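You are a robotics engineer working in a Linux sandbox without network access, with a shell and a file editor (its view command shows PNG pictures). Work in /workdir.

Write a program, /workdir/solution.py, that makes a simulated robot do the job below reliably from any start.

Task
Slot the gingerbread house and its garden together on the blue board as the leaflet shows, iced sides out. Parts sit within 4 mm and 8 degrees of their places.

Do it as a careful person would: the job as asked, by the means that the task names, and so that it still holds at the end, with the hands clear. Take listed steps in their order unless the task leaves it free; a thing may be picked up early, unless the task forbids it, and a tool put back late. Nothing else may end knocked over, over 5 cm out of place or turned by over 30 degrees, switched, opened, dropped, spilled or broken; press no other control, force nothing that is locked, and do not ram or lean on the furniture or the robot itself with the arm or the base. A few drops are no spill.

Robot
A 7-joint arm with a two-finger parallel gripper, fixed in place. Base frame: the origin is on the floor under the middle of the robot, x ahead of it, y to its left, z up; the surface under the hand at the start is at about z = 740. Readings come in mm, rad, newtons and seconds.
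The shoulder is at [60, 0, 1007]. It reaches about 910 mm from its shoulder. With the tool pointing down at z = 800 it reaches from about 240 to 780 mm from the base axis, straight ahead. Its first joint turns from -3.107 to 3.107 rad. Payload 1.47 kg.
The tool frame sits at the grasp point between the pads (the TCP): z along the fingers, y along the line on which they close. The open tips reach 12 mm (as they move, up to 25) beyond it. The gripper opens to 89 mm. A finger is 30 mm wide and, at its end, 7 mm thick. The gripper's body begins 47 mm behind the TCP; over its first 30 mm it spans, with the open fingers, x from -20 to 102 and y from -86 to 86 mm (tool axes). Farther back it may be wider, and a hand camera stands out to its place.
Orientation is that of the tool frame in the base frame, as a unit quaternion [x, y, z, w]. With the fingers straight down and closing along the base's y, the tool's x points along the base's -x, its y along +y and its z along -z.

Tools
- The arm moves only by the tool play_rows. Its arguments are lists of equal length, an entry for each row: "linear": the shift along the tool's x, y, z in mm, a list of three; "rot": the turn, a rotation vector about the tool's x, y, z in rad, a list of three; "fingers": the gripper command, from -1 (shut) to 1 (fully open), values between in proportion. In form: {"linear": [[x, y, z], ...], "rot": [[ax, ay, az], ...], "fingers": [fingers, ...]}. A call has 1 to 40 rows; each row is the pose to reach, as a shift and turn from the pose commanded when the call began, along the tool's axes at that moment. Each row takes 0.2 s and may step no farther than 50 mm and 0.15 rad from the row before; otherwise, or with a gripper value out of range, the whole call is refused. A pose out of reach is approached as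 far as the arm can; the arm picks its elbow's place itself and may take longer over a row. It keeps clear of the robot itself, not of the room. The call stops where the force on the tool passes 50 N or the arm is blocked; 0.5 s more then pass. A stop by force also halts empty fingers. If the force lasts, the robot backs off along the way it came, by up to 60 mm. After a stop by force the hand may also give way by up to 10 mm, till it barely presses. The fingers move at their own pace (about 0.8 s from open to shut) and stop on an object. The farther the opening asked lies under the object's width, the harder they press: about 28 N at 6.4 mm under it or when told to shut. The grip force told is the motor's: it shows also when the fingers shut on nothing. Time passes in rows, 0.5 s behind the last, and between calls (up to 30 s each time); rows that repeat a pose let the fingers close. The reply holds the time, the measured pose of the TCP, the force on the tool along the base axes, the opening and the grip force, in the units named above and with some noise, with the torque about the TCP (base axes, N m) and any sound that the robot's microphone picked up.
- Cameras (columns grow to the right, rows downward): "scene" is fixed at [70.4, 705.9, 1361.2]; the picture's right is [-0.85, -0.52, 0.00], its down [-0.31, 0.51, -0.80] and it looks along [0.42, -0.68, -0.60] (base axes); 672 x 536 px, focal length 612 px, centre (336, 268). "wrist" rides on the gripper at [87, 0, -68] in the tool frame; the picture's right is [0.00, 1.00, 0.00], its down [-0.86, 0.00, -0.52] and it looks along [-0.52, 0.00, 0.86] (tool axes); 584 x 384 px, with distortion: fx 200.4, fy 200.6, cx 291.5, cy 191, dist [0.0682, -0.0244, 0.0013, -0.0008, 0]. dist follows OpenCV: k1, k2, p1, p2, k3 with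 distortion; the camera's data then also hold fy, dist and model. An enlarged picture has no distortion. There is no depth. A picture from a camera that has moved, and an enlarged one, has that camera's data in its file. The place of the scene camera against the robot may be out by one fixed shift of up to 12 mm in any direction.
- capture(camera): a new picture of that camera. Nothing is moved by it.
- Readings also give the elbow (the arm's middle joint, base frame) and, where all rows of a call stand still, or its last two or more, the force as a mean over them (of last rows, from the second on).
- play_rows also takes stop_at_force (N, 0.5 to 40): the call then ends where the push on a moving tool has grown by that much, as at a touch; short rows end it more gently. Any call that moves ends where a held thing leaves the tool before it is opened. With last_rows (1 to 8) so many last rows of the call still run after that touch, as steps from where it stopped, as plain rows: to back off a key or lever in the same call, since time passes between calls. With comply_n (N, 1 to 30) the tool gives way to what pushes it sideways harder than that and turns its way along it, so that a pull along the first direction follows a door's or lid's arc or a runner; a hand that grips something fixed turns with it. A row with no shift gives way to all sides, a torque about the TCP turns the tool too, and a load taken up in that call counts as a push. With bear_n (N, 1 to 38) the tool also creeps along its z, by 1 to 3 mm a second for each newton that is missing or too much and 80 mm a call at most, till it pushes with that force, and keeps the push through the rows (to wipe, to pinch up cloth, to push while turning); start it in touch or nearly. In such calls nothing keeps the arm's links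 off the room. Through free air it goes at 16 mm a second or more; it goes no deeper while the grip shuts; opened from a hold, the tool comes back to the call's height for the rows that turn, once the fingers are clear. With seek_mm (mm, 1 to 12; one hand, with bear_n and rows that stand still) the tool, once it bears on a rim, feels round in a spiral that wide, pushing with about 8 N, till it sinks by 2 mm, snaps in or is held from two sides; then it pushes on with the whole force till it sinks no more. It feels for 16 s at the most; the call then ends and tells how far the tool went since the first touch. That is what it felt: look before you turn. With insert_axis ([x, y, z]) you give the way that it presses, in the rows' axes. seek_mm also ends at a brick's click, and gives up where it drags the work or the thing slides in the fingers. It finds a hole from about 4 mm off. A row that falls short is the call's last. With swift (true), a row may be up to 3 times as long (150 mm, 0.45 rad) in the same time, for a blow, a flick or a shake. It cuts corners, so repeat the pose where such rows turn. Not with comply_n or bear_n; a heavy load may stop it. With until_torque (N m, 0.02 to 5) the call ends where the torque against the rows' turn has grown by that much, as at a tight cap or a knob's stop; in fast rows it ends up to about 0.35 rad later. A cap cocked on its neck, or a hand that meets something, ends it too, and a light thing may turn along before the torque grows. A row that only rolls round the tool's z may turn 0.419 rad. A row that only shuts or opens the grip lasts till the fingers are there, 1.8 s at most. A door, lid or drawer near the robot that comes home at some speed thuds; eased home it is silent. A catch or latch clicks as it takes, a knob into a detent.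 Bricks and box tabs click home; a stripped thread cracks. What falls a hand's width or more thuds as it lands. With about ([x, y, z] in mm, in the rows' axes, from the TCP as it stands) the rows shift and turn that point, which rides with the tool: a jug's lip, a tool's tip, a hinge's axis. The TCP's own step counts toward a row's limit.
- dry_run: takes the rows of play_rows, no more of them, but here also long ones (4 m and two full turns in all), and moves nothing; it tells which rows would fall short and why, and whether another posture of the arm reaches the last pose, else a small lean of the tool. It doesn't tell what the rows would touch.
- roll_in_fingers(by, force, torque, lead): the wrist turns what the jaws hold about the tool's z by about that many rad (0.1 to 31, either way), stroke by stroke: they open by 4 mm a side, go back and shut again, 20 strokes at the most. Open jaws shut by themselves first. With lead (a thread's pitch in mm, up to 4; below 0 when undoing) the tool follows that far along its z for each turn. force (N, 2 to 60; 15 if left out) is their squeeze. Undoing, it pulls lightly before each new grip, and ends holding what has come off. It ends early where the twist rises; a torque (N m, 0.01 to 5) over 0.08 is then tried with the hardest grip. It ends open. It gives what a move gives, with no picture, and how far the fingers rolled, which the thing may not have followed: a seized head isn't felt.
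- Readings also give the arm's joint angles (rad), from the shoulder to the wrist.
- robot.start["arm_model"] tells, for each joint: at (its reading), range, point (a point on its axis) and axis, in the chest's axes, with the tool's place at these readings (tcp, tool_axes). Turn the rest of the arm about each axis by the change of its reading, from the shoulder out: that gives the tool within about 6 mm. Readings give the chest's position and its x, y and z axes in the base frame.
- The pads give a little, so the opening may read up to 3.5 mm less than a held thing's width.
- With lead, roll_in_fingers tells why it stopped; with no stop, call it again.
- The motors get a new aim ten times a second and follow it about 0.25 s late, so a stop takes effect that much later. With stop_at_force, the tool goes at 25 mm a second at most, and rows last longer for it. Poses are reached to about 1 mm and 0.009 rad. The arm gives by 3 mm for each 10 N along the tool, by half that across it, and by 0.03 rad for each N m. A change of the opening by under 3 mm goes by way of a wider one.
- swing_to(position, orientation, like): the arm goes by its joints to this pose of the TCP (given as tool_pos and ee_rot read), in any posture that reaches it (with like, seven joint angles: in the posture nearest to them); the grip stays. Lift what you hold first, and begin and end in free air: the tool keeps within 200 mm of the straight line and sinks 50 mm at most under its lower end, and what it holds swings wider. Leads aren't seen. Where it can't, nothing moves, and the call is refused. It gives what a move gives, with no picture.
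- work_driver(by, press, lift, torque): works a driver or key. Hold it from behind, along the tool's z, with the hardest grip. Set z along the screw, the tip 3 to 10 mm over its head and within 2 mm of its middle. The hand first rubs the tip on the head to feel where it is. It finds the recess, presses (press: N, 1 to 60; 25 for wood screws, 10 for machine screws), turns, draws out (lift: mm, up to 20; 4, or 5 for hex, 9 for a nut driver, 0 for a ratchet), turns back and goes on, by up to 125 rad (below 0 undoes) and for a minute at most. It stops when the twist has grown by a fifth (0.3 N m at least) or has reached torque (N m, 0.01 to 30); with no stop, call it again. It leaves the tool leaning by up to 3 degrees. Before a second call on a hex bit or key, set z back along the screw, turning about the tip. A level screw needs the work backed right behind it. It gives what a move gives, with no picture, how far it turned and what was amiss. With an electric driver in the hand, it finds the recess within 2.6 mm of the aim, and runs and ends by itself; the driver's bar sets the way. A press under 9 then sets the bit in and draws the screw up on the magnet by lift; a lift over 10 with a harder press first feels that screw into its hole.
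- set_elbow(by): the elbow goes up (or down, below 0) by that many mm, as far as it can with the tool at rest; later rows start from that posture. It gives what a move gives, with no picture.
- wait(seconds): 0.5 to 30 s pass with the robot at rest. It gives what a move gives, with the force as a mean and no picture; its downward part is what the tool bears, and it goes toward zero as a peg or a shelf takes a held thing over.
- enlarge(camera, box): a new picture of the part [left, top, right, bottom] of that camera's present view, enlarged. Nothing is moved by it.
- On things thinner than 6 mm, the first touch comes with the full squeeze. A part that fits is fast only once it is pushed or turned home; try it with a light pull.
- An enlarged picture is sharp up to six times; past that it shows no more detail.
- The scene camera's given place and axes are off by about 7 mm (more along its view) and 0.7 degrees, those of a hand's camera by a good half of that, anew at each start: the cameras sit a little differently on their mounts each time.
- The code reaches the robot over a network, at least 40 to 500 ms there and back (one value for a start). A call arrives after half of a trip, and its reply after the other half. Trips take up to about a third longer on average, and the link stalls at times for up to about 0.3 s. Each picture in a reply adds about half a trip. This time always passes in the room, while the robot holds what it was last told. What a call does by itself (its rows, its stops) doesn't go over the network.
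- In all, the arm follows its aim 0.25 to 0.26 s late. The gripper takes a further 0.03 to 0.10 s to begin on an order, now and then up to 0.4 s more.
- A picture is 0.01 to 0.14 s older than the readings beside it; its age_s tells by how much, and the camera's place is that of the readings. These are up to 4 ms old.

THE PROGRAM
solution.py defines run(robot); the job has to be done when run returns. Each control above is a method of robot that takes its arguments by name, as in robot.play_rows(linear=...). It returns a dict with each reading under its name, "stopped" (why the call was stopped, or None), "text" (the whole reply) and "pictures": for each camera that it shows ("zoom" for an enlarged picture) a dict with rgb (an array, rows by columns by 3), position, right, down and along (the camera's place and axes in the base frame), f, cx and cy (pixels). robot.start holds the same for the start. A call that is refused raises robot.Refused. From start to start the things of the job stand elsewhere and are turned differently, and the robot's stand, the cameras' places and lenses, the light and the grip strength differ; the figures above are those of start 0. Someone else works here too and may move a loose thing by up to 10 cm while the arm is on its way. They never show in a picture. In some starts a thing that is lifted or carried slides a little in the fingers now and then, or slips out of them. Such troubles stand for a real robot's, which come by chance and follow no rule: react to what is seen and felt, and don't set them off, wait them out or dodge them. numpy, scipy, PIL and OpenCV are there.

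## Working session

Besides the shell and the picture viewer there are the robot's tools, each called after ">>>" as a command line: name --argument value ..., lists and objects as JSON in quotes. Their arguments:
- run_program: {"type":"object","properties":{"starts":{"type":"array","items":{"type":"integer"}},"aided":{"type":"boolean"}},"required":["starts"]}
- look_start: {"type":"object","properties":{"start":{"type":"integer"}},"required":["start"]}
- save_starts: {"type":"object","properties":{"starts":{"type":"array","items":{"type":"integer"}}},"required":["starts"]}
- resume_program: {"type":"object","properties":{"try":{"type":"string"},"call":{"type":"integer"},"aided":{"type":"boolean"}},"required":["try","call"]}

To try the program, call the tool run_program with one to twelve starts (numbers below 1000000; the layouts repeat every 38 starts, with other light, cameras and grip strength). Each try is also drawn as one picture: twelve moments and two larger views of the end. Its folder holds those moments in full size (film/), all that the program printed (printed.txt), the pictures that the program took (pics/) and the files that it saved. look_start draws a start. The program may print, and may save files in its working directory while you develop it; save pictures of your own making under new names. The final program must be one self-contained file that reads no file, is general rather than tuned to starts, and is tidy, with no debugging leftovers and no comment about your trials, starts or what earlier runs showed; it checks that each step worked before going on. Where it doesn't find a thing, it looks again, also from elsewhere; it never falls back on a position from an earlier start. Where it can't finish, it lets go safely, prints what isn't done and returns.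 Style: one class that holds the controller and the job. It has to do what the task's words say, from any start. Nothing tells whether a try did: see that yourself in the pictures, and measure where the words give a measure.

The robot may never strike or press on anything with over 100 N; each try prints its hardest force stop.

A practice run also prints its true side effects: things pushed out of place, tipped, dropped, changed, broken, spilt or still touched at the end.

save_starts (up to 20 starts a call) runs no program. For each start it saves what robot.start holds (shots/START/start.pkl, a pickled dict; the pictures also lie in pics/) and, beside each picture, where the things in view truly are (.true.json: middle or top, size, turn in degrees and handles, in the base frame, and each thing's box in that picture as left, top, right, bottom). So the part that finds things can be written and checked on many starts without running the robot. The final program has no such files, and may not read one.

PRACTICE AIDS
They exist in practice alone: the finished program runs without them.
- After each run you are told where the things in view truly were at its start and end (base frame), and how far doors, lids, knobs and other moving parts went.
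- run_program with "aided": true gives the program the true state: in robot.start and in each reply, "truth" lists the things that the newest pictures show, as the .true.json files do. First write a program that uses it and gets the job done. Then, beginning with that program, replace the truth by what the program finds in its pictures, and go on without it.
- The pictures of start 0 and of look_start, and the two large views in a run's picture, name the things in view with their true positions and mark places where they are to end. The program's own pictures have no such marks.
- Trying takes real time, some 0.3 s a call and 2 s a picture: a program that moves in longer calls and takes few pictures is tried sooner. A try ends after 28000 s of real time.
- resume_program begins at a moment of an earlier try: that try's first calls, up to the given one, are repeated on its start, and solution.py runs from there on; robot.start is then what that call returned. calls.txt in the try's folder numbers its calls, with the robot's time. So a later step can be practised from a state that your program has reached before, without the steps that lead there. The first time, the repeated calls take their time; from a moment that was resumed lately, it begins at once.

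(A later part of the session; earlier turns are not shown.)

View /workdir/v/a.jpg

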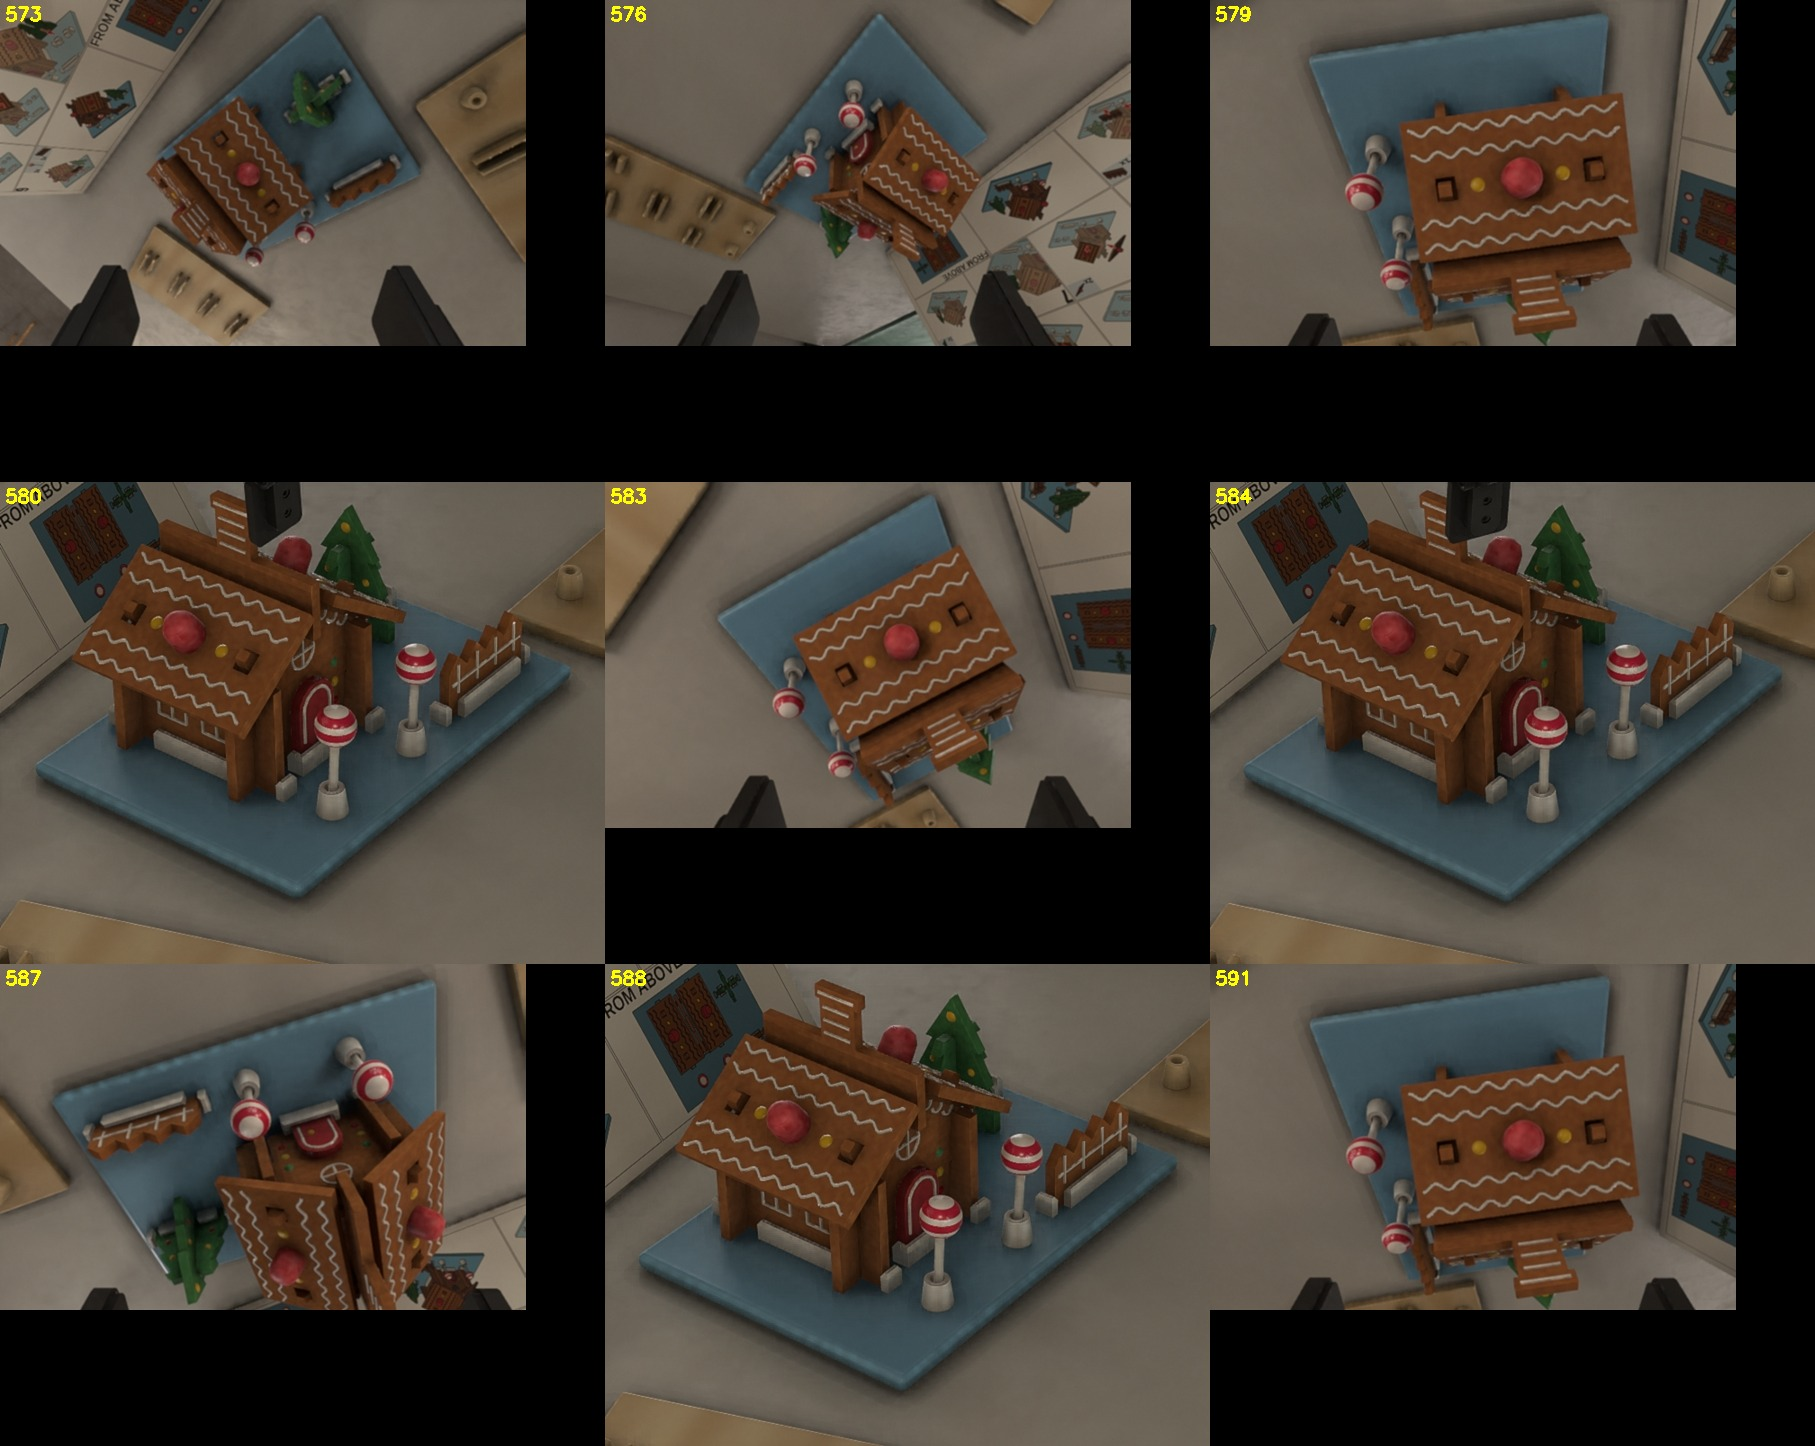

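```bash
cd /workdir; head -3 t2[2-9].py t3[2-5].py | cut -c1-170; cat t5.py; cat src/drop.txt; cat ed.py
```

```text
==> t22.py <==
# upside-down roof in the open, by yaw
from t17 import *
L=load('026_start10'); P=[p for p in L['plans'] if p['n']==373][0]; B,th=builder(P); lie=as_it_lies(th)

==> t23.py <==
from t17 import *
for run in sorted(glob.glob('runs/02[345678]*')):
    try: L=pickle.load(open(run+'/log.pkl','rb'))

==> t24.py <==
from t17 import *
L=load('029_start15')
for n in (393,419,445,511):

==> t25.py <==
from t17 import *
L=load(sys.argv[1]); P=[p for p in L['plans'] if p['n']==int(sys.argv[2])][0]; B,th=builder(P)
G=grasps(th,True); st=B.strain(np.array([g.tool for g in G]),np.array([g.lift for g in G])); out=[]

==> t26.py <==
# replay the logged plate searches
from fitview import *
import time

==> t27.py <==
from t17 import *
for a in sys.argv[1:]:
    run,n=a.split(':'); L=load(run); P=[p for p in L['plans'] if p['n']==int(n)][0]; B,th=builder(P)

==> t28.py <==
from t17 import *
for a in sys.argv[1:]:
    run,n=a.split(':'); L=load(run); P=[p for p in L['plans'] if p['n']==int(n)][0]; self,thing=builder(P)

==> t29.py <==
from t17 import *
L=load('031_start26'); P=[p for p in L['plans'] if p['n']==521][0]; B,th=builder(P)
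other=[t for t in B.things if t.kind=='lollipop' and t is not th][0]

==> t32.py <==
from fitview import *
import devlib
L=load(sys.argv[1]); mount=SimpleNamespace(pose=np.eye(4)); V=[view_of(L,n,mount) for n in sorted(L['views']) if n<13 and not L['views'][n]['scene']]

==> t33.py <==
# replays get_bearings on the logged views
import sys, glob, pickle, time
from solution import *

==> t34.py <==
import re,glob,collections
st=collections.defaultdict(lambda:[0,0])
for f in sorted(glob.glob('runs/0[2-9][0-9]_*/trace.txt')):

==> t35.py <==
import re,glob,collections
st=collections.defaultdict(list); n=collections.Counter()
for f in sorted(glob.glob('runs/0[2-9][0-9]_*/trace.txt')):
import glob, pickle, time, sys, json
exec(''.join(open(f).read() for f in sorted(glob.glob('/workdir/src/[a-h]_*.py'))))
np.set_printoptions(precision=1, suppress=True, linewidth=200)
NAMES={'house board':'board','gingerbread side wall':'wall','gingerbread gable':'gable','gingerbread roof panel':'roof','striped lollipop':'lollipop','chimney ridge':'ridge','biscuit door':'door','gingerbread fence':'fence','short tree half':'short tree','tall tree half':'tall tree'}
def layout(s):
    T={}
    for f in glob.glob(f'shots/{s}/pics/*.true.json'):
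        d=json.load(open(f)); d=d if isinstance(d,list) else d.get('things',d)
        for x in d: T[(x['name'],tuple(x['centre']))]=x
    things=[]
    for x in T.values():
        k=NAMES.get(x['name']); c=x['centre']; R=turn('z',x['yaw'])
        if x['name']=='biscuit rack': k='wall rack' if x['size'][2]<24 else 'garden rack'
        if k is None: continue
        if k=='lollipop': P=shift(*c)@R@turn('x',x['tilt'])@shift(z=22.5)
        else: P=shift(c[0],c[1],{'board':752,'roof':740}.get(k,750))@R
        things.append(make_thing(k,P))
    for rk in SLOTS:
        if not any(t.kind==rk for t in things):
            for kind,x,y,_ in SLOTS[rk][::-1]:
                c=[t for t in things if t.kind==kind]
                if len(c)==sum(q[0]==kind for q in SLOTS[rk]):
                    t=max(c,key=lambda t:t.pose[:3,3]@t.pose[:3,1]); things.append(make_thing(rk,t.pose@shift(-x,-y))); break
    racks=[t for t in things if t.kind in SLOTS]
    things=[t for t in things if t.kind in ('board','roof','lollipop',*SLOTS)]+[p for r in racks for p in rack_parts(r)]
    return things
if __name__=='__main__':
  for s in map(int,sys.argv[1:]):
    start=pickle.load(open(f'shots/{s}/start.pkl','rb'))
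    B=HouseBuilder(SimpleNamespace(start=start)); B.things=layout(s); B.board=[t for t in B.things if t.kind=='board'][0]
    B.ground=np.array([p for t in B.things for p in apply(t.pose,t.mesh.edges[:,0])[:,:2].tolist()])
    out=[]; done=[]; t0=time.time()
    for kind,place in STEPS:
        c=[t for t in B.things if t.kind==kind and not any(t is d for d in done)]
        if not c: out.append(kind[:4]+':?'); continue
        P=B.board.pose@place; th=c[0]
        t1=time.time(); p=B.plan_move(th,place); tag=''
        if p and p.base is not B.board: tag='STOP%s'%(p.goal[:2,3].round())
        if tag or not p or p.cost>4: out.append(kind[:4]+tag+(':%.1f(%d,%d)'%(p.cost,lean(p.pick.hover),lean(p.put.hover)) if p else ':NONE%s%s'%(th.pose[:3,3].round(),th.pose[:3,2]))+'%.0fs'%(time.time()-t1))
        th.pose=P; done.append(th)
    print(s,B.board.pose[:2,3],round(bearing_of(B.board.pose[:,0])),' '.join(out),'%.0fs'%(time.time()-t0),flush=True)

DROPS = SimpleNamespace(done=set(), chance=None, share=SHARE)
_slot_in = HouseBuilder.slot_in
def slot_in(self, plan):
    if DROPS.chance is None:
        DROPS.chance = np.random.default_rng(int(self.robot.start['pictures']['scene']['rgb'].sum()) + SEED)
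    step, chance = len(self.placed), DROPS.chance
    if plan.base is self.board and step not in DROPS.done:
        DROPS.done.add(step)
        if chance.random() < DROPS.share * (0.3 if step < 4 else 1):
            phase = chance.choice(['lift', 'swing', 'swing', 'top', 'down'])
            drift = np.zeros(3)
            if phase == 'lift':
                self.come_down(shift(z=chance.uniform(0, 70)) @ self.source.put.hover); drift = 12 * UP
            elif phase == 'swing':
                joints = self.joints + chance.uniform(0.15, 0.8) * (plan.put.joints - self.joints)
                self.swing(forward(self.model, joints)[0][0], joints); drift = 25 * unit((plan.put.top - self.tool)[:3, 3]) * (1, 1, 0)
            else:
                self.swing(plan.put.top, plan.put.joints)
                if phase == 'down': self.come_down(shift(z=chance.uniform(10, 50)) @ plan.put.hover)
            say('DROP', self.held.kind, phase, self.tool[:3, 3])
            rows = [(self.aim[:3, :3].T @ drift * k).tolist() for k in (1, 2, 3)]
            self.opening = self.source.width + 9
            self.robot.play_rows(linear=rows, rot=[[0, 0, 0]] * 3, fingers=[2 * self.opening / WIDEST - 1] * 3)
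            self.note(self.robot.wait(seconds=1))
    return _slot_in(self, plan)
HouseBuilder.slot_in = slot_in
def sub(path, old, new, count=1):
    path='/workdir/src/'+path; s=open(path).read(); assert s.count(old)>=1, (path, old); open(path,'w').write(s.replace(old,new,count))
def between(path, a, b, new):
    path='/workdir/src/'+path; s=open(path).read(); i=s.index(a); k=s.index(b,i) if b else len(s); open(path,'w').write(s[:i]+new+s[k:])
```

```bash
cd /workdir; ls; ls src; wc -l src/*.py; cat build.sh; ls runs | tail -20
```

```text
b_all.py
base.py
board_x.pkl
brief.sh
build.sh
bundle.py
cal.pkl
devfit.py
devlib.py
e1.py
e2.py
e3.py
e4.py
e5.py
ed.py
exp_base.py
f1.txt
f2.txt
final_a.py
fitview.py
lolli.pkl
mont.py
pics
plot.py
pv.py
rect.py
runs
search_dev.py
seg.sh
shapes_dev.py
sheet.py
shots
solution.py
src
src_v1
src_v2
src_v3
src_v4
src_v5
src_v6
start0
sup.py
t1.py
t10.py
t11.py
t12.py
t13.py
t14.py
t15.py
t16.py
t17.py
t18.py
t19.py
t2.py
t20.py
t21.py
t22.py
t23.py
t24.py
t25.py
t26.py
t27.py
t28.py
t29.py
t3.py
t30.py
t31.py
t32.py
t33.py
t34.py
t35.py
t36.py
t37.py
t38.py
t39.py
t4.py
t40.py
t5.py
t6.py
t7.py
t8.py
t9.py
v
views.sh
a_mesh.py
b_kit.py
c_kin.py
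d_hand.py
drop.txt
e_vision.py
f_find.py
g_steps.py
h_job.py
move.txt
trace.txt
z_dev.py
   191 src/a_mesh.py
    83 src/b_kit.py
    78 src/c_kin.py
    72 src/d_hand.py
   260 src/e_vision.py
   221 src/f_find.py
   262 src/g_steps.py
   808 src/h_job.py
    87 src/z_dev.py
  2062 total
#!/bin/bash
# ./build.sh [dev [SHARE SEED]]
cd /workdir
cat src/[a-h]_*.py > solution.py
if [ "$1" = dev ]; then SHARE=$2 SEED=$3 python - <<'PY'
import os
extra=open('/workdir/src/trace.txt').read()
if os.environ['SHARE']: extra+=open('/workdir/src/drop.txt').read().replace('SHARE',os.environ['SHARE']).replace('SEED',os.environ['SEED'] or '0')
t=open('/workdir/src/z_dev.py').read().replace("exec(open('/workdir/src/trace.txt').read())", extra)
open('/workdir/solution.py','a').write(t)
PY
fi
python -c "import solution" && wc -l solution.py
039_start92
039_start93
039_start94
039_start95
039_start96
039_start97
039_start98
040_start100
040_start101
040_start102
040_start103
040_start104
040_start105
040_start106
040_start107
040_start108
040_start99
041_start100
041_start105
041_start99
```

```bash
cd /workdir; sed -n 1,420p src/h_job.py
```

```text
# ---------------------------------------------------------------- the job

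TRAVEL_HEIGHT = 180         # of the hand's lowest point over the table: clear of the finished house
GENTLE = 3.6                # how far the fingers are told to shut past the width of the door, which is brittle
NARROWEST_GENTLE = 6.05     # told to shut farther than this, they meet a thing with their full force
TRIES = 8                   # for each step

# Where a part is aimed, along and across its slot (mm), attempt after attempt.
FEELING = [(0, 0), (0, 0), (0, 2.2), (0, -2.2), (2, 0), (-2, 0)]

# How far (mm, degrees) something may be off since it was last seen.
STEADY = (0.7, 0.7, 0.2, 0.05, 0.05, 0.3)       # the board or a rack
STANDING = (4, 4, 1, 3, 3, 4)                   # a part in a rack or on the table
SEATED = (0.5, 0.5, 0.1, 0.5, 0.5, 0.5)         # a part in its place
LET_GO = (3, 3, 3, 4, 4, 4)                     # a part that was just put down

# Rounds of views over the whole table: the camera's radius and height, the tool's tilt, and the bearings.
SURVEYS = [(430, 440, 43, (36, 0, -36)), (560, 340, 38, (-45, -15, 15, 45)), (340, 360, 31, (50, 0, -50))]


class HouseBuilder:
    """Finds the kit with the cameras and slots it together. A step that doesn't work raises RuntimeError."""

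    def __init__(self, robot):
        self.robot = robot
        self.model = arm_model(robot.start)
        self.held = self.grip = None            # the part in the fingers and its pose in the tool's frame
        self.source = self.target = None        # where and how that part was taken, and where it is to go
        self.note(robot.start)
        self.opening = WIDEST
        self.lenses = [as_six(inverse(self.tool) @ camera_pose(robot.start["pictures"]["wrist"]))]
        self.mount, self.tripod = SimpleNamespace(pose=np.eye(4)), SimpleNamespace(pose=np.eye(4), trusted=True)
        self.table = 740.0
        self.board, self.things, self.skins = None, [], {}
        self.ground = np.array([(450.0, 0.0)])  # spots where the table is known to be
        self.placed = {}                        # by the number of the step

    # ------------------------------------------------------------ moving

    def note(self, reply, aim=None):
        """Takes in the readings after a move to an aim, and notices when the fingers have lost their part."""
        self.reply, self.joints = reply, np.array(reply["joint angles"])
        self.tool = pose(reply["tool_pos"], Rotation.from_quat(reply["ee_rot"]).as_matrix())
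        self.aim = self.tool if aim is None or reply["stopped"] or "out of reach" in reply["text"] else aim
        if self.held and (reply["gripper_force"] < 1 or reply["grip_width"] < self.source.width / 2):
            thing, self.held, self.grip = self.held, None, None
            end = min(self.source, self.target, key=lambda each: np.linalg.norm((each.goal - self.tool)[:2, 3]))
            thing.pose, thing.base, thing.lost = end.goal, end.base, True
            raise RuntimeError(f"the {thing.kind} slipped out of the fingers")

    def follow(self, poses, step=30.0, **options):
        """Takes the tool straight from pose to pose, in rows of the given lengths. Tells whether it got there."""
        rows = [self.aim]
        for goal, length in zip(poses, np.broadcast_to(step, len(poses))):
            start, six = rows[-1], as_six(inverse(rows[-1]) @ goal)
            count = max(1, int(np.ceil(max(np.linalg.norm(six[:3]) / length, np.linalg.norm(six[3:]) / 0.1))))
            rows += [start @ nudge(six * (k + 1) / count) for k in range(count)]
        for first in range(1, len(rows), 40):
            sixes = np.array([as_six(inverse(self.aim) @ row) for row in rows[first:first + 40]])
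            end = self.aim @ nudge(sixes[-1])
            self.note(self.robot.play_rows(linear=sixes[:, :3].tolist(), rot=sixes[:, 3:].tolist(),
                                           fingers=[2 * self.opening / WIDEST - 1] * len(sixes), **options), end)
            if self.reply["stopped"] or gap_between(self.aim, end)[0] > 15:
                return False
        return True

    def glide(self, poses, step=30.0):
        """The same through free air, where nothing should stop it."""
        if not self.follow(poses, step):
            raise RuntimeError(f"a move fell short: {self.reply['stopped'] or 'out of reach'}")

    def set_fingers(self, opening):
        if opening != self.opening:
            self.opening = opening
            self.follow([self.aim] * 2)

    def swing(self, tool, joints, splits=3):
        """Takes the tool to a pose by the joints, in two halves over a higher point if the straight way isn't free."""
        way = forward(self.model, np.linspace(self.joints, joints, 25))[0]
        spots = way[:, :3, 3]
        astray = np.linalg.norm(np.cross(spots - spots[0], unit(spots[-1] - spots[0])), axis=1).max()
        heights = [self.lowest(each, self.held, self.grip) for each in way]
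        if splits and (astray > 150 or min(heights) < min(heights[0], heights[-1]) - 20
                       or self.clearance(way[2:-2], self.opening, self.held, self.grip) < 10):
            middle = (self.joints + joints) / 2 - (0, 0.04 * splits, 0, 0, 0, 0, 0)
            self.swing(forward(self.model, middle)[0][0], middle, splits - 1)
            return self.swing(tool, joints, splits - 1)
        try:
            self.note(self.robot.swing_to(position=tool[:3, 3].tolist(), like=joints.tolist(),
                                          orientation=Rotation.from_matrix(tool[:3, :3]).as_quat().tolist()), tool)
        except self.robot.Refused:
            self.follow([*way[2:-2:2], tool])
        if gap_between(self.tool, tool)[0] > 15:    # the arm may not have settled yet
            self.note(self.robot.wait(seconds=0.5), self.aim)
        distance, angle = gap_between(self.tool, tool)
        if distance > 15 or angle > 5:
            self.aim = self.tool
            raise RuntimeError("the arm didn't get to where it should")

    def come_down(self, hover):
        """Goes down from travelling height to where the hand hovers."""
        self.glide(self.rise(hover, self.held, self.grip)[::-1] + [hover])

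    def withdraw(self, *first):
        """Raises the hand and what it holds to travelling height, by way of some poses."""
        poses = [*first, *self.rise(first[-1] if first else self.aim, self.held, self.grip)]
        if poses:
            self.glide(poses, [12] * len(first) + [35] * (len(poses) - len(first)))

    # ------------------------------------------------------------ planning

    def skin(self, thing):
        """Points all over a thing as it stands."""
        if thing.kind not in self.skins:
            self.skins[thing.kind] = surface_points(thing.mesh, 12 if thing.kind == "leaflet" else 6)
        return apply(thing.pose, self.skins[thing.kind])

    def obstacles(self, but, which=None):
        """Points all over the things, or over those that pass a test, but for one of them."""
        return np.concatenate([np.zeros((0, 3)), *map(self.skin, filter(which, without(self.things, [but])))])

    @staticmethod
    def lowest(tool, load=None, grip=None):
        """The height of the lowest point of the hand and its load."""
        points = HAND_CORNERS if load is None else np.r_[HAND_CORNERS, apply(grip, load.mesh.edges[:, 0])]
        return (points @ tool[2, :3]).min() + tool[2, 3]

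    def rise(self, tool, load=None, grip=None):
        """The way from a tool pose up to travelling height."""
        height = self.table + TRAVEL_HEIGHT - self.lowest(tool, load, grip)
        return [within_reach(self.model, shift(z=z) @ tool)
                for z in np.linspace(0, height, int(np.ceil(height / 25)) + 1)[1:]] if height > 3 else []

    def clearance(self, tools, opening, load=None, grip=None):
        """The least gap between the hand and its load at some poses and all else. Gaps at the fingers count fourfold.

        The hand also keeps off the robot's foot, and off the room beside the outermost things: a wall may be close.
        """
        points, spots = self.obstacles(load), np.array(tools)[:, :3, 3]
        points = points[((points > spots.min(axis=0) - 260) & (points < spots.max(axis=0) + 260)).all(axis=1)]
        right, left = min(self.ground[:, 1].min(), -450) - 40, max(self.ground[:, 1].max(), 450) + 40
        boxes = hand_boxes(opening)
        weights, corners, least = np.where(np.arange(len(boxes)) < 4, 4, 1), box_corners(boxes), np.inf
        for tool in tools:
            placed = apply(tool, corners)
            gaps = np.minimum(box_gaps(boxes, apply(inverse(tool), points)),
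                              placed[:, 2].reshape(8, -1).min(axis=0) - self.table)
            least = min(least, (gaps * weights).min(), placed[:, 1].min() - right, left - placed[:, 1].max(),
                        np.linalg.norm(placed[:, :2] - self.model.points[1, :2], axis=1).min() - 110)
            if load:
                least = min(least, box_gaps(bounds(load.mesh)[None], apply(inverse(tool @ grip), points))[0])
            if least < 0:
                break
        return least

    def arm_is_free(self, joints):
        """Whether the forearm and the wrist keep off the table and all things."""
        bends = arm_line(self.model, joints)[3:]
        line = np.linspace(bends[:-1], bends[1:], 12).reshape(-1, 3)
        return min(cKDTree(line).query(self.obstacles(None))[0].min(), line[:, 2].min() - self.table) > 60

    def approach(self, thing, standing, grasp, offsets, opening):
        """The way between travelling height and where a part in some pose is gripped or let go, with its cost.

        The offsets (in the base frame) are the corners of the first stretch; the last of them is where the hand hovers.
        """
        contact = standing @ inverse(grasp.grip)
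        corners = [contact] + [shift(*offset) @ contact @ grasp.back for offset in [(0, 0, 0), *offsets]]
        near = [shift(*(k * (b - a)[:3, 3] / 4)) @ a for a, b in zip(corners, corners[1:]) for k in range(4)
                if not np.allclose(a, b)]
        way = SimpleNamespace(cost=np.inf, hover=corners[-1])
        with supposing(thing, standing):
            gap = self.clearance(near, opening)
            if gap > 3:
                rise = self.rise(way.hover, thing, grasp.grip)
                way.top = (corners + rise)[-1]
                gap = min(gap, self.clearance([way.hover] + rise, opening),
                          self.clearance(rise[1:] + [way.top], opening, thing, grasp.grip) + 3)
        if gap > 3:
            joints, cost = posture(self.model, contact)
            above, short = solve_joints(self.model, np.array([way.hover, way.top]), [joints, joints])
            if short.max() < 1.5 and self.arm_is_free(joints):
                way.cost, way.joints = cost + 0.5 * max(0, 10 - gap), above[1]
        return way

    def strain(self, tools, offsets):
        """A first guess at the cost of tool poses, each with the way up from it; infinite out of reach."""
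        raised = tools.copy()
        raised[:, :3, 3] += offsets
        spare = -np.maximum(beyond_reach(self.model, tools), beyond_reach(self.model, raised))
        costs = (lean(tools) / 35) ** 2 + np.maximum(0, 25 - spare) / 15
        return np.where((spare > 5) & (lean(tools) < 68), costs, np.inf)

    def plan(self, thing, goals):
        """The best way to take a part to one of some goals; None if there is none."""
        if not goals:
            return None
        rescue = goals[0].base is not self.board
        options, pairs = grasps(thing, rescue), []
        places, extras = np.array([goal.pose for goal in goals]), np.array([goal.cost for goal in goals])
        hovers = np.array([entry_offsets(thing.kind, goal.pose)[-1] if goal.base else 60 * UP for goal in goals])
        strains = self.strain(np.array([grasp.tool for grasp in options]), np.array([grasp.lift for grasp in options]))
        for index, grasp in enumerate(options):
            if strains[index] < np.inf and (rescue or thing.kind != "lollipop" or grasp.grip[0, 2] < -0.3):
                costs = strains[index] + grasp.cost + extras + self.strain(places @ inverse(grasp.grip), hovers)
                costs += 3 * sum(max(gap_between(grip, grasp.grip)) < 10 for grip in thing.failed_grips)
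                pairs += [(costs[k], index, k) for k in np.argsort(costs)[:24] if costs[k] < np.inf]
        picks, best = {}, SimpleNamespace(cost=np.inf)
        for cost, index, k in sorted(pairs):
            grasp, (place, _, base) = options[index], goals[k]
            if cost >= best.cost - 1:
                break
            if index not in picks:
                picks[index] = self.approach(thing, grasp.tool @ grasp.grip, grasp, [grasp.lift], grasp.opening)
            cost += picks[index].cost
            if cost < best.cost - 1:
                offsets = entry_offsets(thing.kind, place) if base else [60 * uphill(place @ inverse(grasp.grip))]
                put = self.approach(thing, place, grasp, offsets, grasp.release)
                if cost + put.cost < best.cost:
                    best = SimpleNamespace(cost=cost + put.cost, index=index, grasp=grasp, base=base, goal=place,
                                           pick=picks[index], put=put)
        return best if best.cost < np.inf else None

    def free_slots(self, thing):
        """The goals in the racks where there is room for a plate."""
        if thing.kind in ("roof", "lollipop"):
            return []
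        others = cKDTree(self.obstacles(thing, is_part))
        goals = [Goal(slot.pose, 0.0, rack) for rack in self.things for slot in rack_parts(rack)]
        return [goal for goal in goals if others.query(self.skin(make_thing(thing.kind, goal.pose)))[0].min() > 10]

    def free_rests(self, thing, lies):
        """Yields poses in which a part can lie on bare table among the kit in one of some ways, the handiest first."""
        spots = lattice(np.maximum(self.ground.min(axis=0) + 45, (280, -500)),
                        np.minimum(self.ground.max(axis=0) - 45, (720, 500)), 15).reshape(-1, 2)
        others = cKDTree(self.obstacles(thing)[:, :2])
        room, radius = others.query(spots)[0], np.linalg.norm(spots - self.model.points[1, :2], axis=1)
        merit = np.minimum(room, 130) - np.abs(radius - 450) / 6 - np.maximum(np.abs(spots[:, 1]) - 350, 0) / 2
        chosen = []
        for k in np.argsort(-merit):
            if room[k] > 40 and len(chosen) < 6 and all(np.linalg.norm(spots[k] - other) > 80 for other in chosen):
                chosen.append(spots[k])
        for spot, yaw, rest in product(chosen, (0, -45, 45, -90, 90), lies):
            rest = shift(*spot, self.table + 0.3) @ turn("z", bearing_of(spot) + yaw) @ rest
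            if others.query(self.skin(make_thing(thing.kind, rest))[:, :2])[0].min() > 15:
                yield rest

    def plan_stopover(self, thing, goals):
        """A way to lay a part on the table so that it can be taken on from there to one of some goals."""
        for rest in self.free_rests(thing, rests(thing.kind)):
            with supposing(thing, rest):
                onward = self.plan(thing, goals)
            tips = [Goal(tipped(thing.mesh, rest, bearing, angle), 2 + angle / 20, None)
                    for bearing, angle in product(range(0, 360, 30), (20, 40, 60))]
            if onward and (plan := self.plan(thing, [Goal(rest, 0.0, None)] + tips)):
                return plan
        return None

    def plan_move(self, thing, place):
        """The best way to take a part to its place; else to a rack or the table, from where it can be taken on."""
        final = [Goal(self.board.pose @ place @ seat, cost, self.board) for seat, cost in seats(thing.kind)]
        if plan := self.plan(thing, final):
            return plan
        slots = []
        for goal in self.free_slots(thing):
            with supposing(thing, goal.pose):
                if onward := self.plan(thing, final):
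                    slots += [Goal(goal.pose @ turn("z", yaw), onward.cost / 3, goal.base) for yaw in (0, 180)]
        if plan := self.plan(thing, slots):
            return plan
        elsewhere = self.free_rests(thing, [turn("z", yaw) @ as_it_lies(thing) for yaw in (0, 180)])
        elsewhere = [Goal(rest, 0.0, None) for rest in elsewhere]
        if not self.plan(thing, elsewhere):
            return None
        if plan := self.plan_stopover(thing, slots or final):
            return plan
        for goal in elsewhere:
            with supposing(thing, goal.pose):
                onward = self.plan(thing, slots) or self.plan_stopover(thing, slots or final)
            if onward and (plan := self.plan(thing, [goal])):
                return plan
        return self.plan(thing, [goal for goal in elsewhere if gap_between(goal.pose, thing.pose)[0] > 60])

    def plan_shove(self, thing):
        """The best way to push a part that can't be gripped to where it has more room; None if there is none."""
        skin, others, options = self.skin(thing), cKDTree(self.obstacles(thing)), []
        low, high = self.ground.min(axis=0) - 5, self.ground.max(axis=0) + 5
        for bearing in range(0, 360, 15):
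            ways = apply(turn("z", bearing), np.arange(0, 81, 10)[:, None] * (1, 0, 0))
            trail = skin + ways[:, None]
            rooms, spots = np.minimum(others.query(trail)[0], 60), trail[..., :2]
            touching = (rooms < 3).sum(axis=1)
            free = (touching <= 1.2 * touching[0] + 3) & ((spots > low) & (spots < high)).all(axis=(1, 2))
            last = np.logical_and.accumulate(free).sum() - 1
            merits = rooms.mean(axis=1) / 4 - np.linalg.norm(spots - (450, 0), axis=2).mean(axis=1) / 25
            for tool, cost in shoves(skin, bearing, self.table) if last > 1 else ():
                cost += self.strain(np.array([tool, shift(*ways[last]) @ tool]), 60 * UP).max() - merits[last]
                options.append((cost, tool, ways[:last + 1]))
        for cost, tool, ways in sorted(options, key=lambda option: option[0]):
            with supposing(thing, shift(*ways[-1]) @ thing.pose):
                if cost == np.inf or self.clearance([shift(*way) @ tool for way in ways], 0) < 3:
                    continue
            touch = SimpleNamespace(grip=inverse(tool) @ thing.pose, back=np.eye(4))
            plan = self.approach(thing, thing.pose, touch, [60 * UP], 0)
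            if plan.cost < np.inf:
                plan.start, plan.way = tool, ways[-1]
                return plan
        return None

    # ------------------------------------------------------------ looking

    def lens(self):
        """The camera's given pose in the tool's frame."""
        return nudge(np.mean(self.lenses, axis=0))

    def enlarged(self, name, place, points):
        """A picture from a camera at some place, enlarged round some points."""
        full = self.robot.start["pictures"][name]
        size = np.array(full["rgb"].shape[1::-1])
        middle = half = size / 2
        if points is not None:
            local = apply(inverse(place), points)
            pixels = (full["cx"], full["cy"]) + full["f"] * local[:, :2] / np.maximum(local[:, 2:], 20)
            pixels = np.clip(pixels, 0, size)
            half = size * np.clip((np.ptp(pixels, axis=0) / size).max() * 0.55, 0.09, 0.5)
            middle = np.clip((pixels.min(axis=0) + pixels.max(axis=0)) / 2, half, size - half)
        box = np.r_[middle - half, middle + half].round().astype(int).tolist()
        return self.robot.enlarge(camera=name, box=box)["pictures"]["zoom"]

    def picture(self, points=None):
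        """A view from the hand's camera."""
        self.note(self.robot.wait(seconds=0.5), self.aim)
        picture = self.enlarged("wrist", self.tool @ self.lens() @ self.mount.pose, points)
        self.lenses.append(as_six(inverse(self.tool) @ camera_pose(picture)))
        tool = camera_pose(picture) @ inverse(self.lens())
        view = make_view(picture, self.mount, moved(hand_mesh(self.reply["grip_width"]), tool))
        view.tool = tool
        return view

    def side_views(self, points=None):
        """A view from the room's camera, or none if that camera's place isn't known well."""
        if not self.tripod.trusted:
            return []
        picture = self.enlarged("scene", camera_pose(self.robot.start["pictures"]["scene"]) @ self.tripod.pose, points)
        hand = moved(hand_mesh(self.reply["grip_width"], whole=True), self.tool)
        return [make_view(picture, self.tripod, join([hand, arm_mesh(self.model, self.joints)]))]

    def look(self, points, toward, distance=240):
        """A view of some points from travelling height, as nearly from the given direction as the arm allows."""
        target = (points.min(axis=0) + points.max(axis=0)) / 2
        homeward = unit(np.r_[self.model.points[1, :2] - target[:2], 0])
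        options = []
        for blend, roll in product((0, 0.3, -0.3, 0.6, -0.6, 1, -1, 1.5), range(0, 360, 20)):
            along = -unit(unit(toward) + blend * homeward + 0.5 * abs(blend) * UP)
            right = unit(np.cross(along, (1, 0, 0)))
            tool = pose(target - distance * along, np.c_[right, np.cross(along, right), along])
            tool = tool @ turn("z", roll) @ inverse(self.lens())
            tool = shift(*along / along[2] * max(0, self.table + TRAVEL_HEIGHT - self.lowest(tool))) @ tool
            if beyond_reach(self.model, tool) < -15 and lean(tool) < 65:
                options.append((4 * abs(blend) + (lean(tool) / 30) ** 2, tool))
        best = (np.inf, None, None)
        for cost, tool in sorted(options, key=lambda option: option[0]):
            if cost < best[0] - 1 and self.clearance([tool], WIDEST) > 15:
                joints, more = posture(self.model, tool, self.joints)
                best = min(best, (cost + more, tool, joints), key=lambda option: option[0])
        if best[1] is None:
            raise RuntimeError("there is no pose to look from")
        self.set_fingers(WIDEST)
        self.swing(*best[1:])
        return self.picture(points)

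    def survey(self, radius, height, tilt, bearings):
        """Yields views of the whole table, one after the other."""
        self.set_fingers(WIDEST)
        for bearing in sorted(bearings, reverse=self.tool[1, 3] > 0):
            spot = shift(*self.model.points[1, :2]) @ turn("z", bearing) @ shift(radius, 0, self.table + height)
            tool = spot @ turn("z", 180) @ turn("y", tilt) @ DOWN @ shift(*-self.lens()[:3, 3])
            tool = within_reach(self.model, tool)
            self.swing(tool, posture(self.model, tool, self.joints)[0])
            yield self.picture()

    def riders(self, base):
        return [thing for thing in self.things if thing.base is base]

    def carry_along(self, base, before, but=()):
        """Moves what stands in the board or a rack as that has moved."""
        for rider in without(self.riders(base), but):
            rider.pose = base.pose @ inverse(before) @ rider.pose

    def measure(self, views, base, parts, doubt):
        """Fits some loose parts to the views, and with them the board or rack, whose other parts go along."""
        free = list(parts)
        if any(view.mount is self.tripod for view in views):
            free.append(loose(self.tripod, (0.5, 0.5, 0.5, 0.03, 0.03, 0.03)))
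        if base is None:
            return fit(views, free, self.things, doubt)
        before = base.pose
        fit(views, [loose(base, STEADY)] + free, self.things, doubt)
        self.carry_along(base, before, [play.body for play in parts])

    @staticmethod
    def expect(thing, support):
        """Makes sure that the latest view bore a thing out."""
        thing.lost = thing.latest < support
        if thing.lost:
            raise RuntimeError(f"the {thing.kind} isn't where it was")

    # ------------------------------------------------------------ knowing where things are

    def note_ground(self, thing):
        self.ground = np.r_[self.ground, apply(thing.pose, thing.mesh.edges[:, 0])[:, :2]]

    def locate(self, views, thing):
        """Looks for a thing on the table, and moves it there with what stands in it. Tells whether it was found."""
        riders = self.riders(thing)
        known = without(self.things, [thing, *riders])
        found = (find_lollipop(views, known, self.table) if thing.kind == "lollipop"
                 else find_solid(views, grouped(thing, riders), known, self.table))
```

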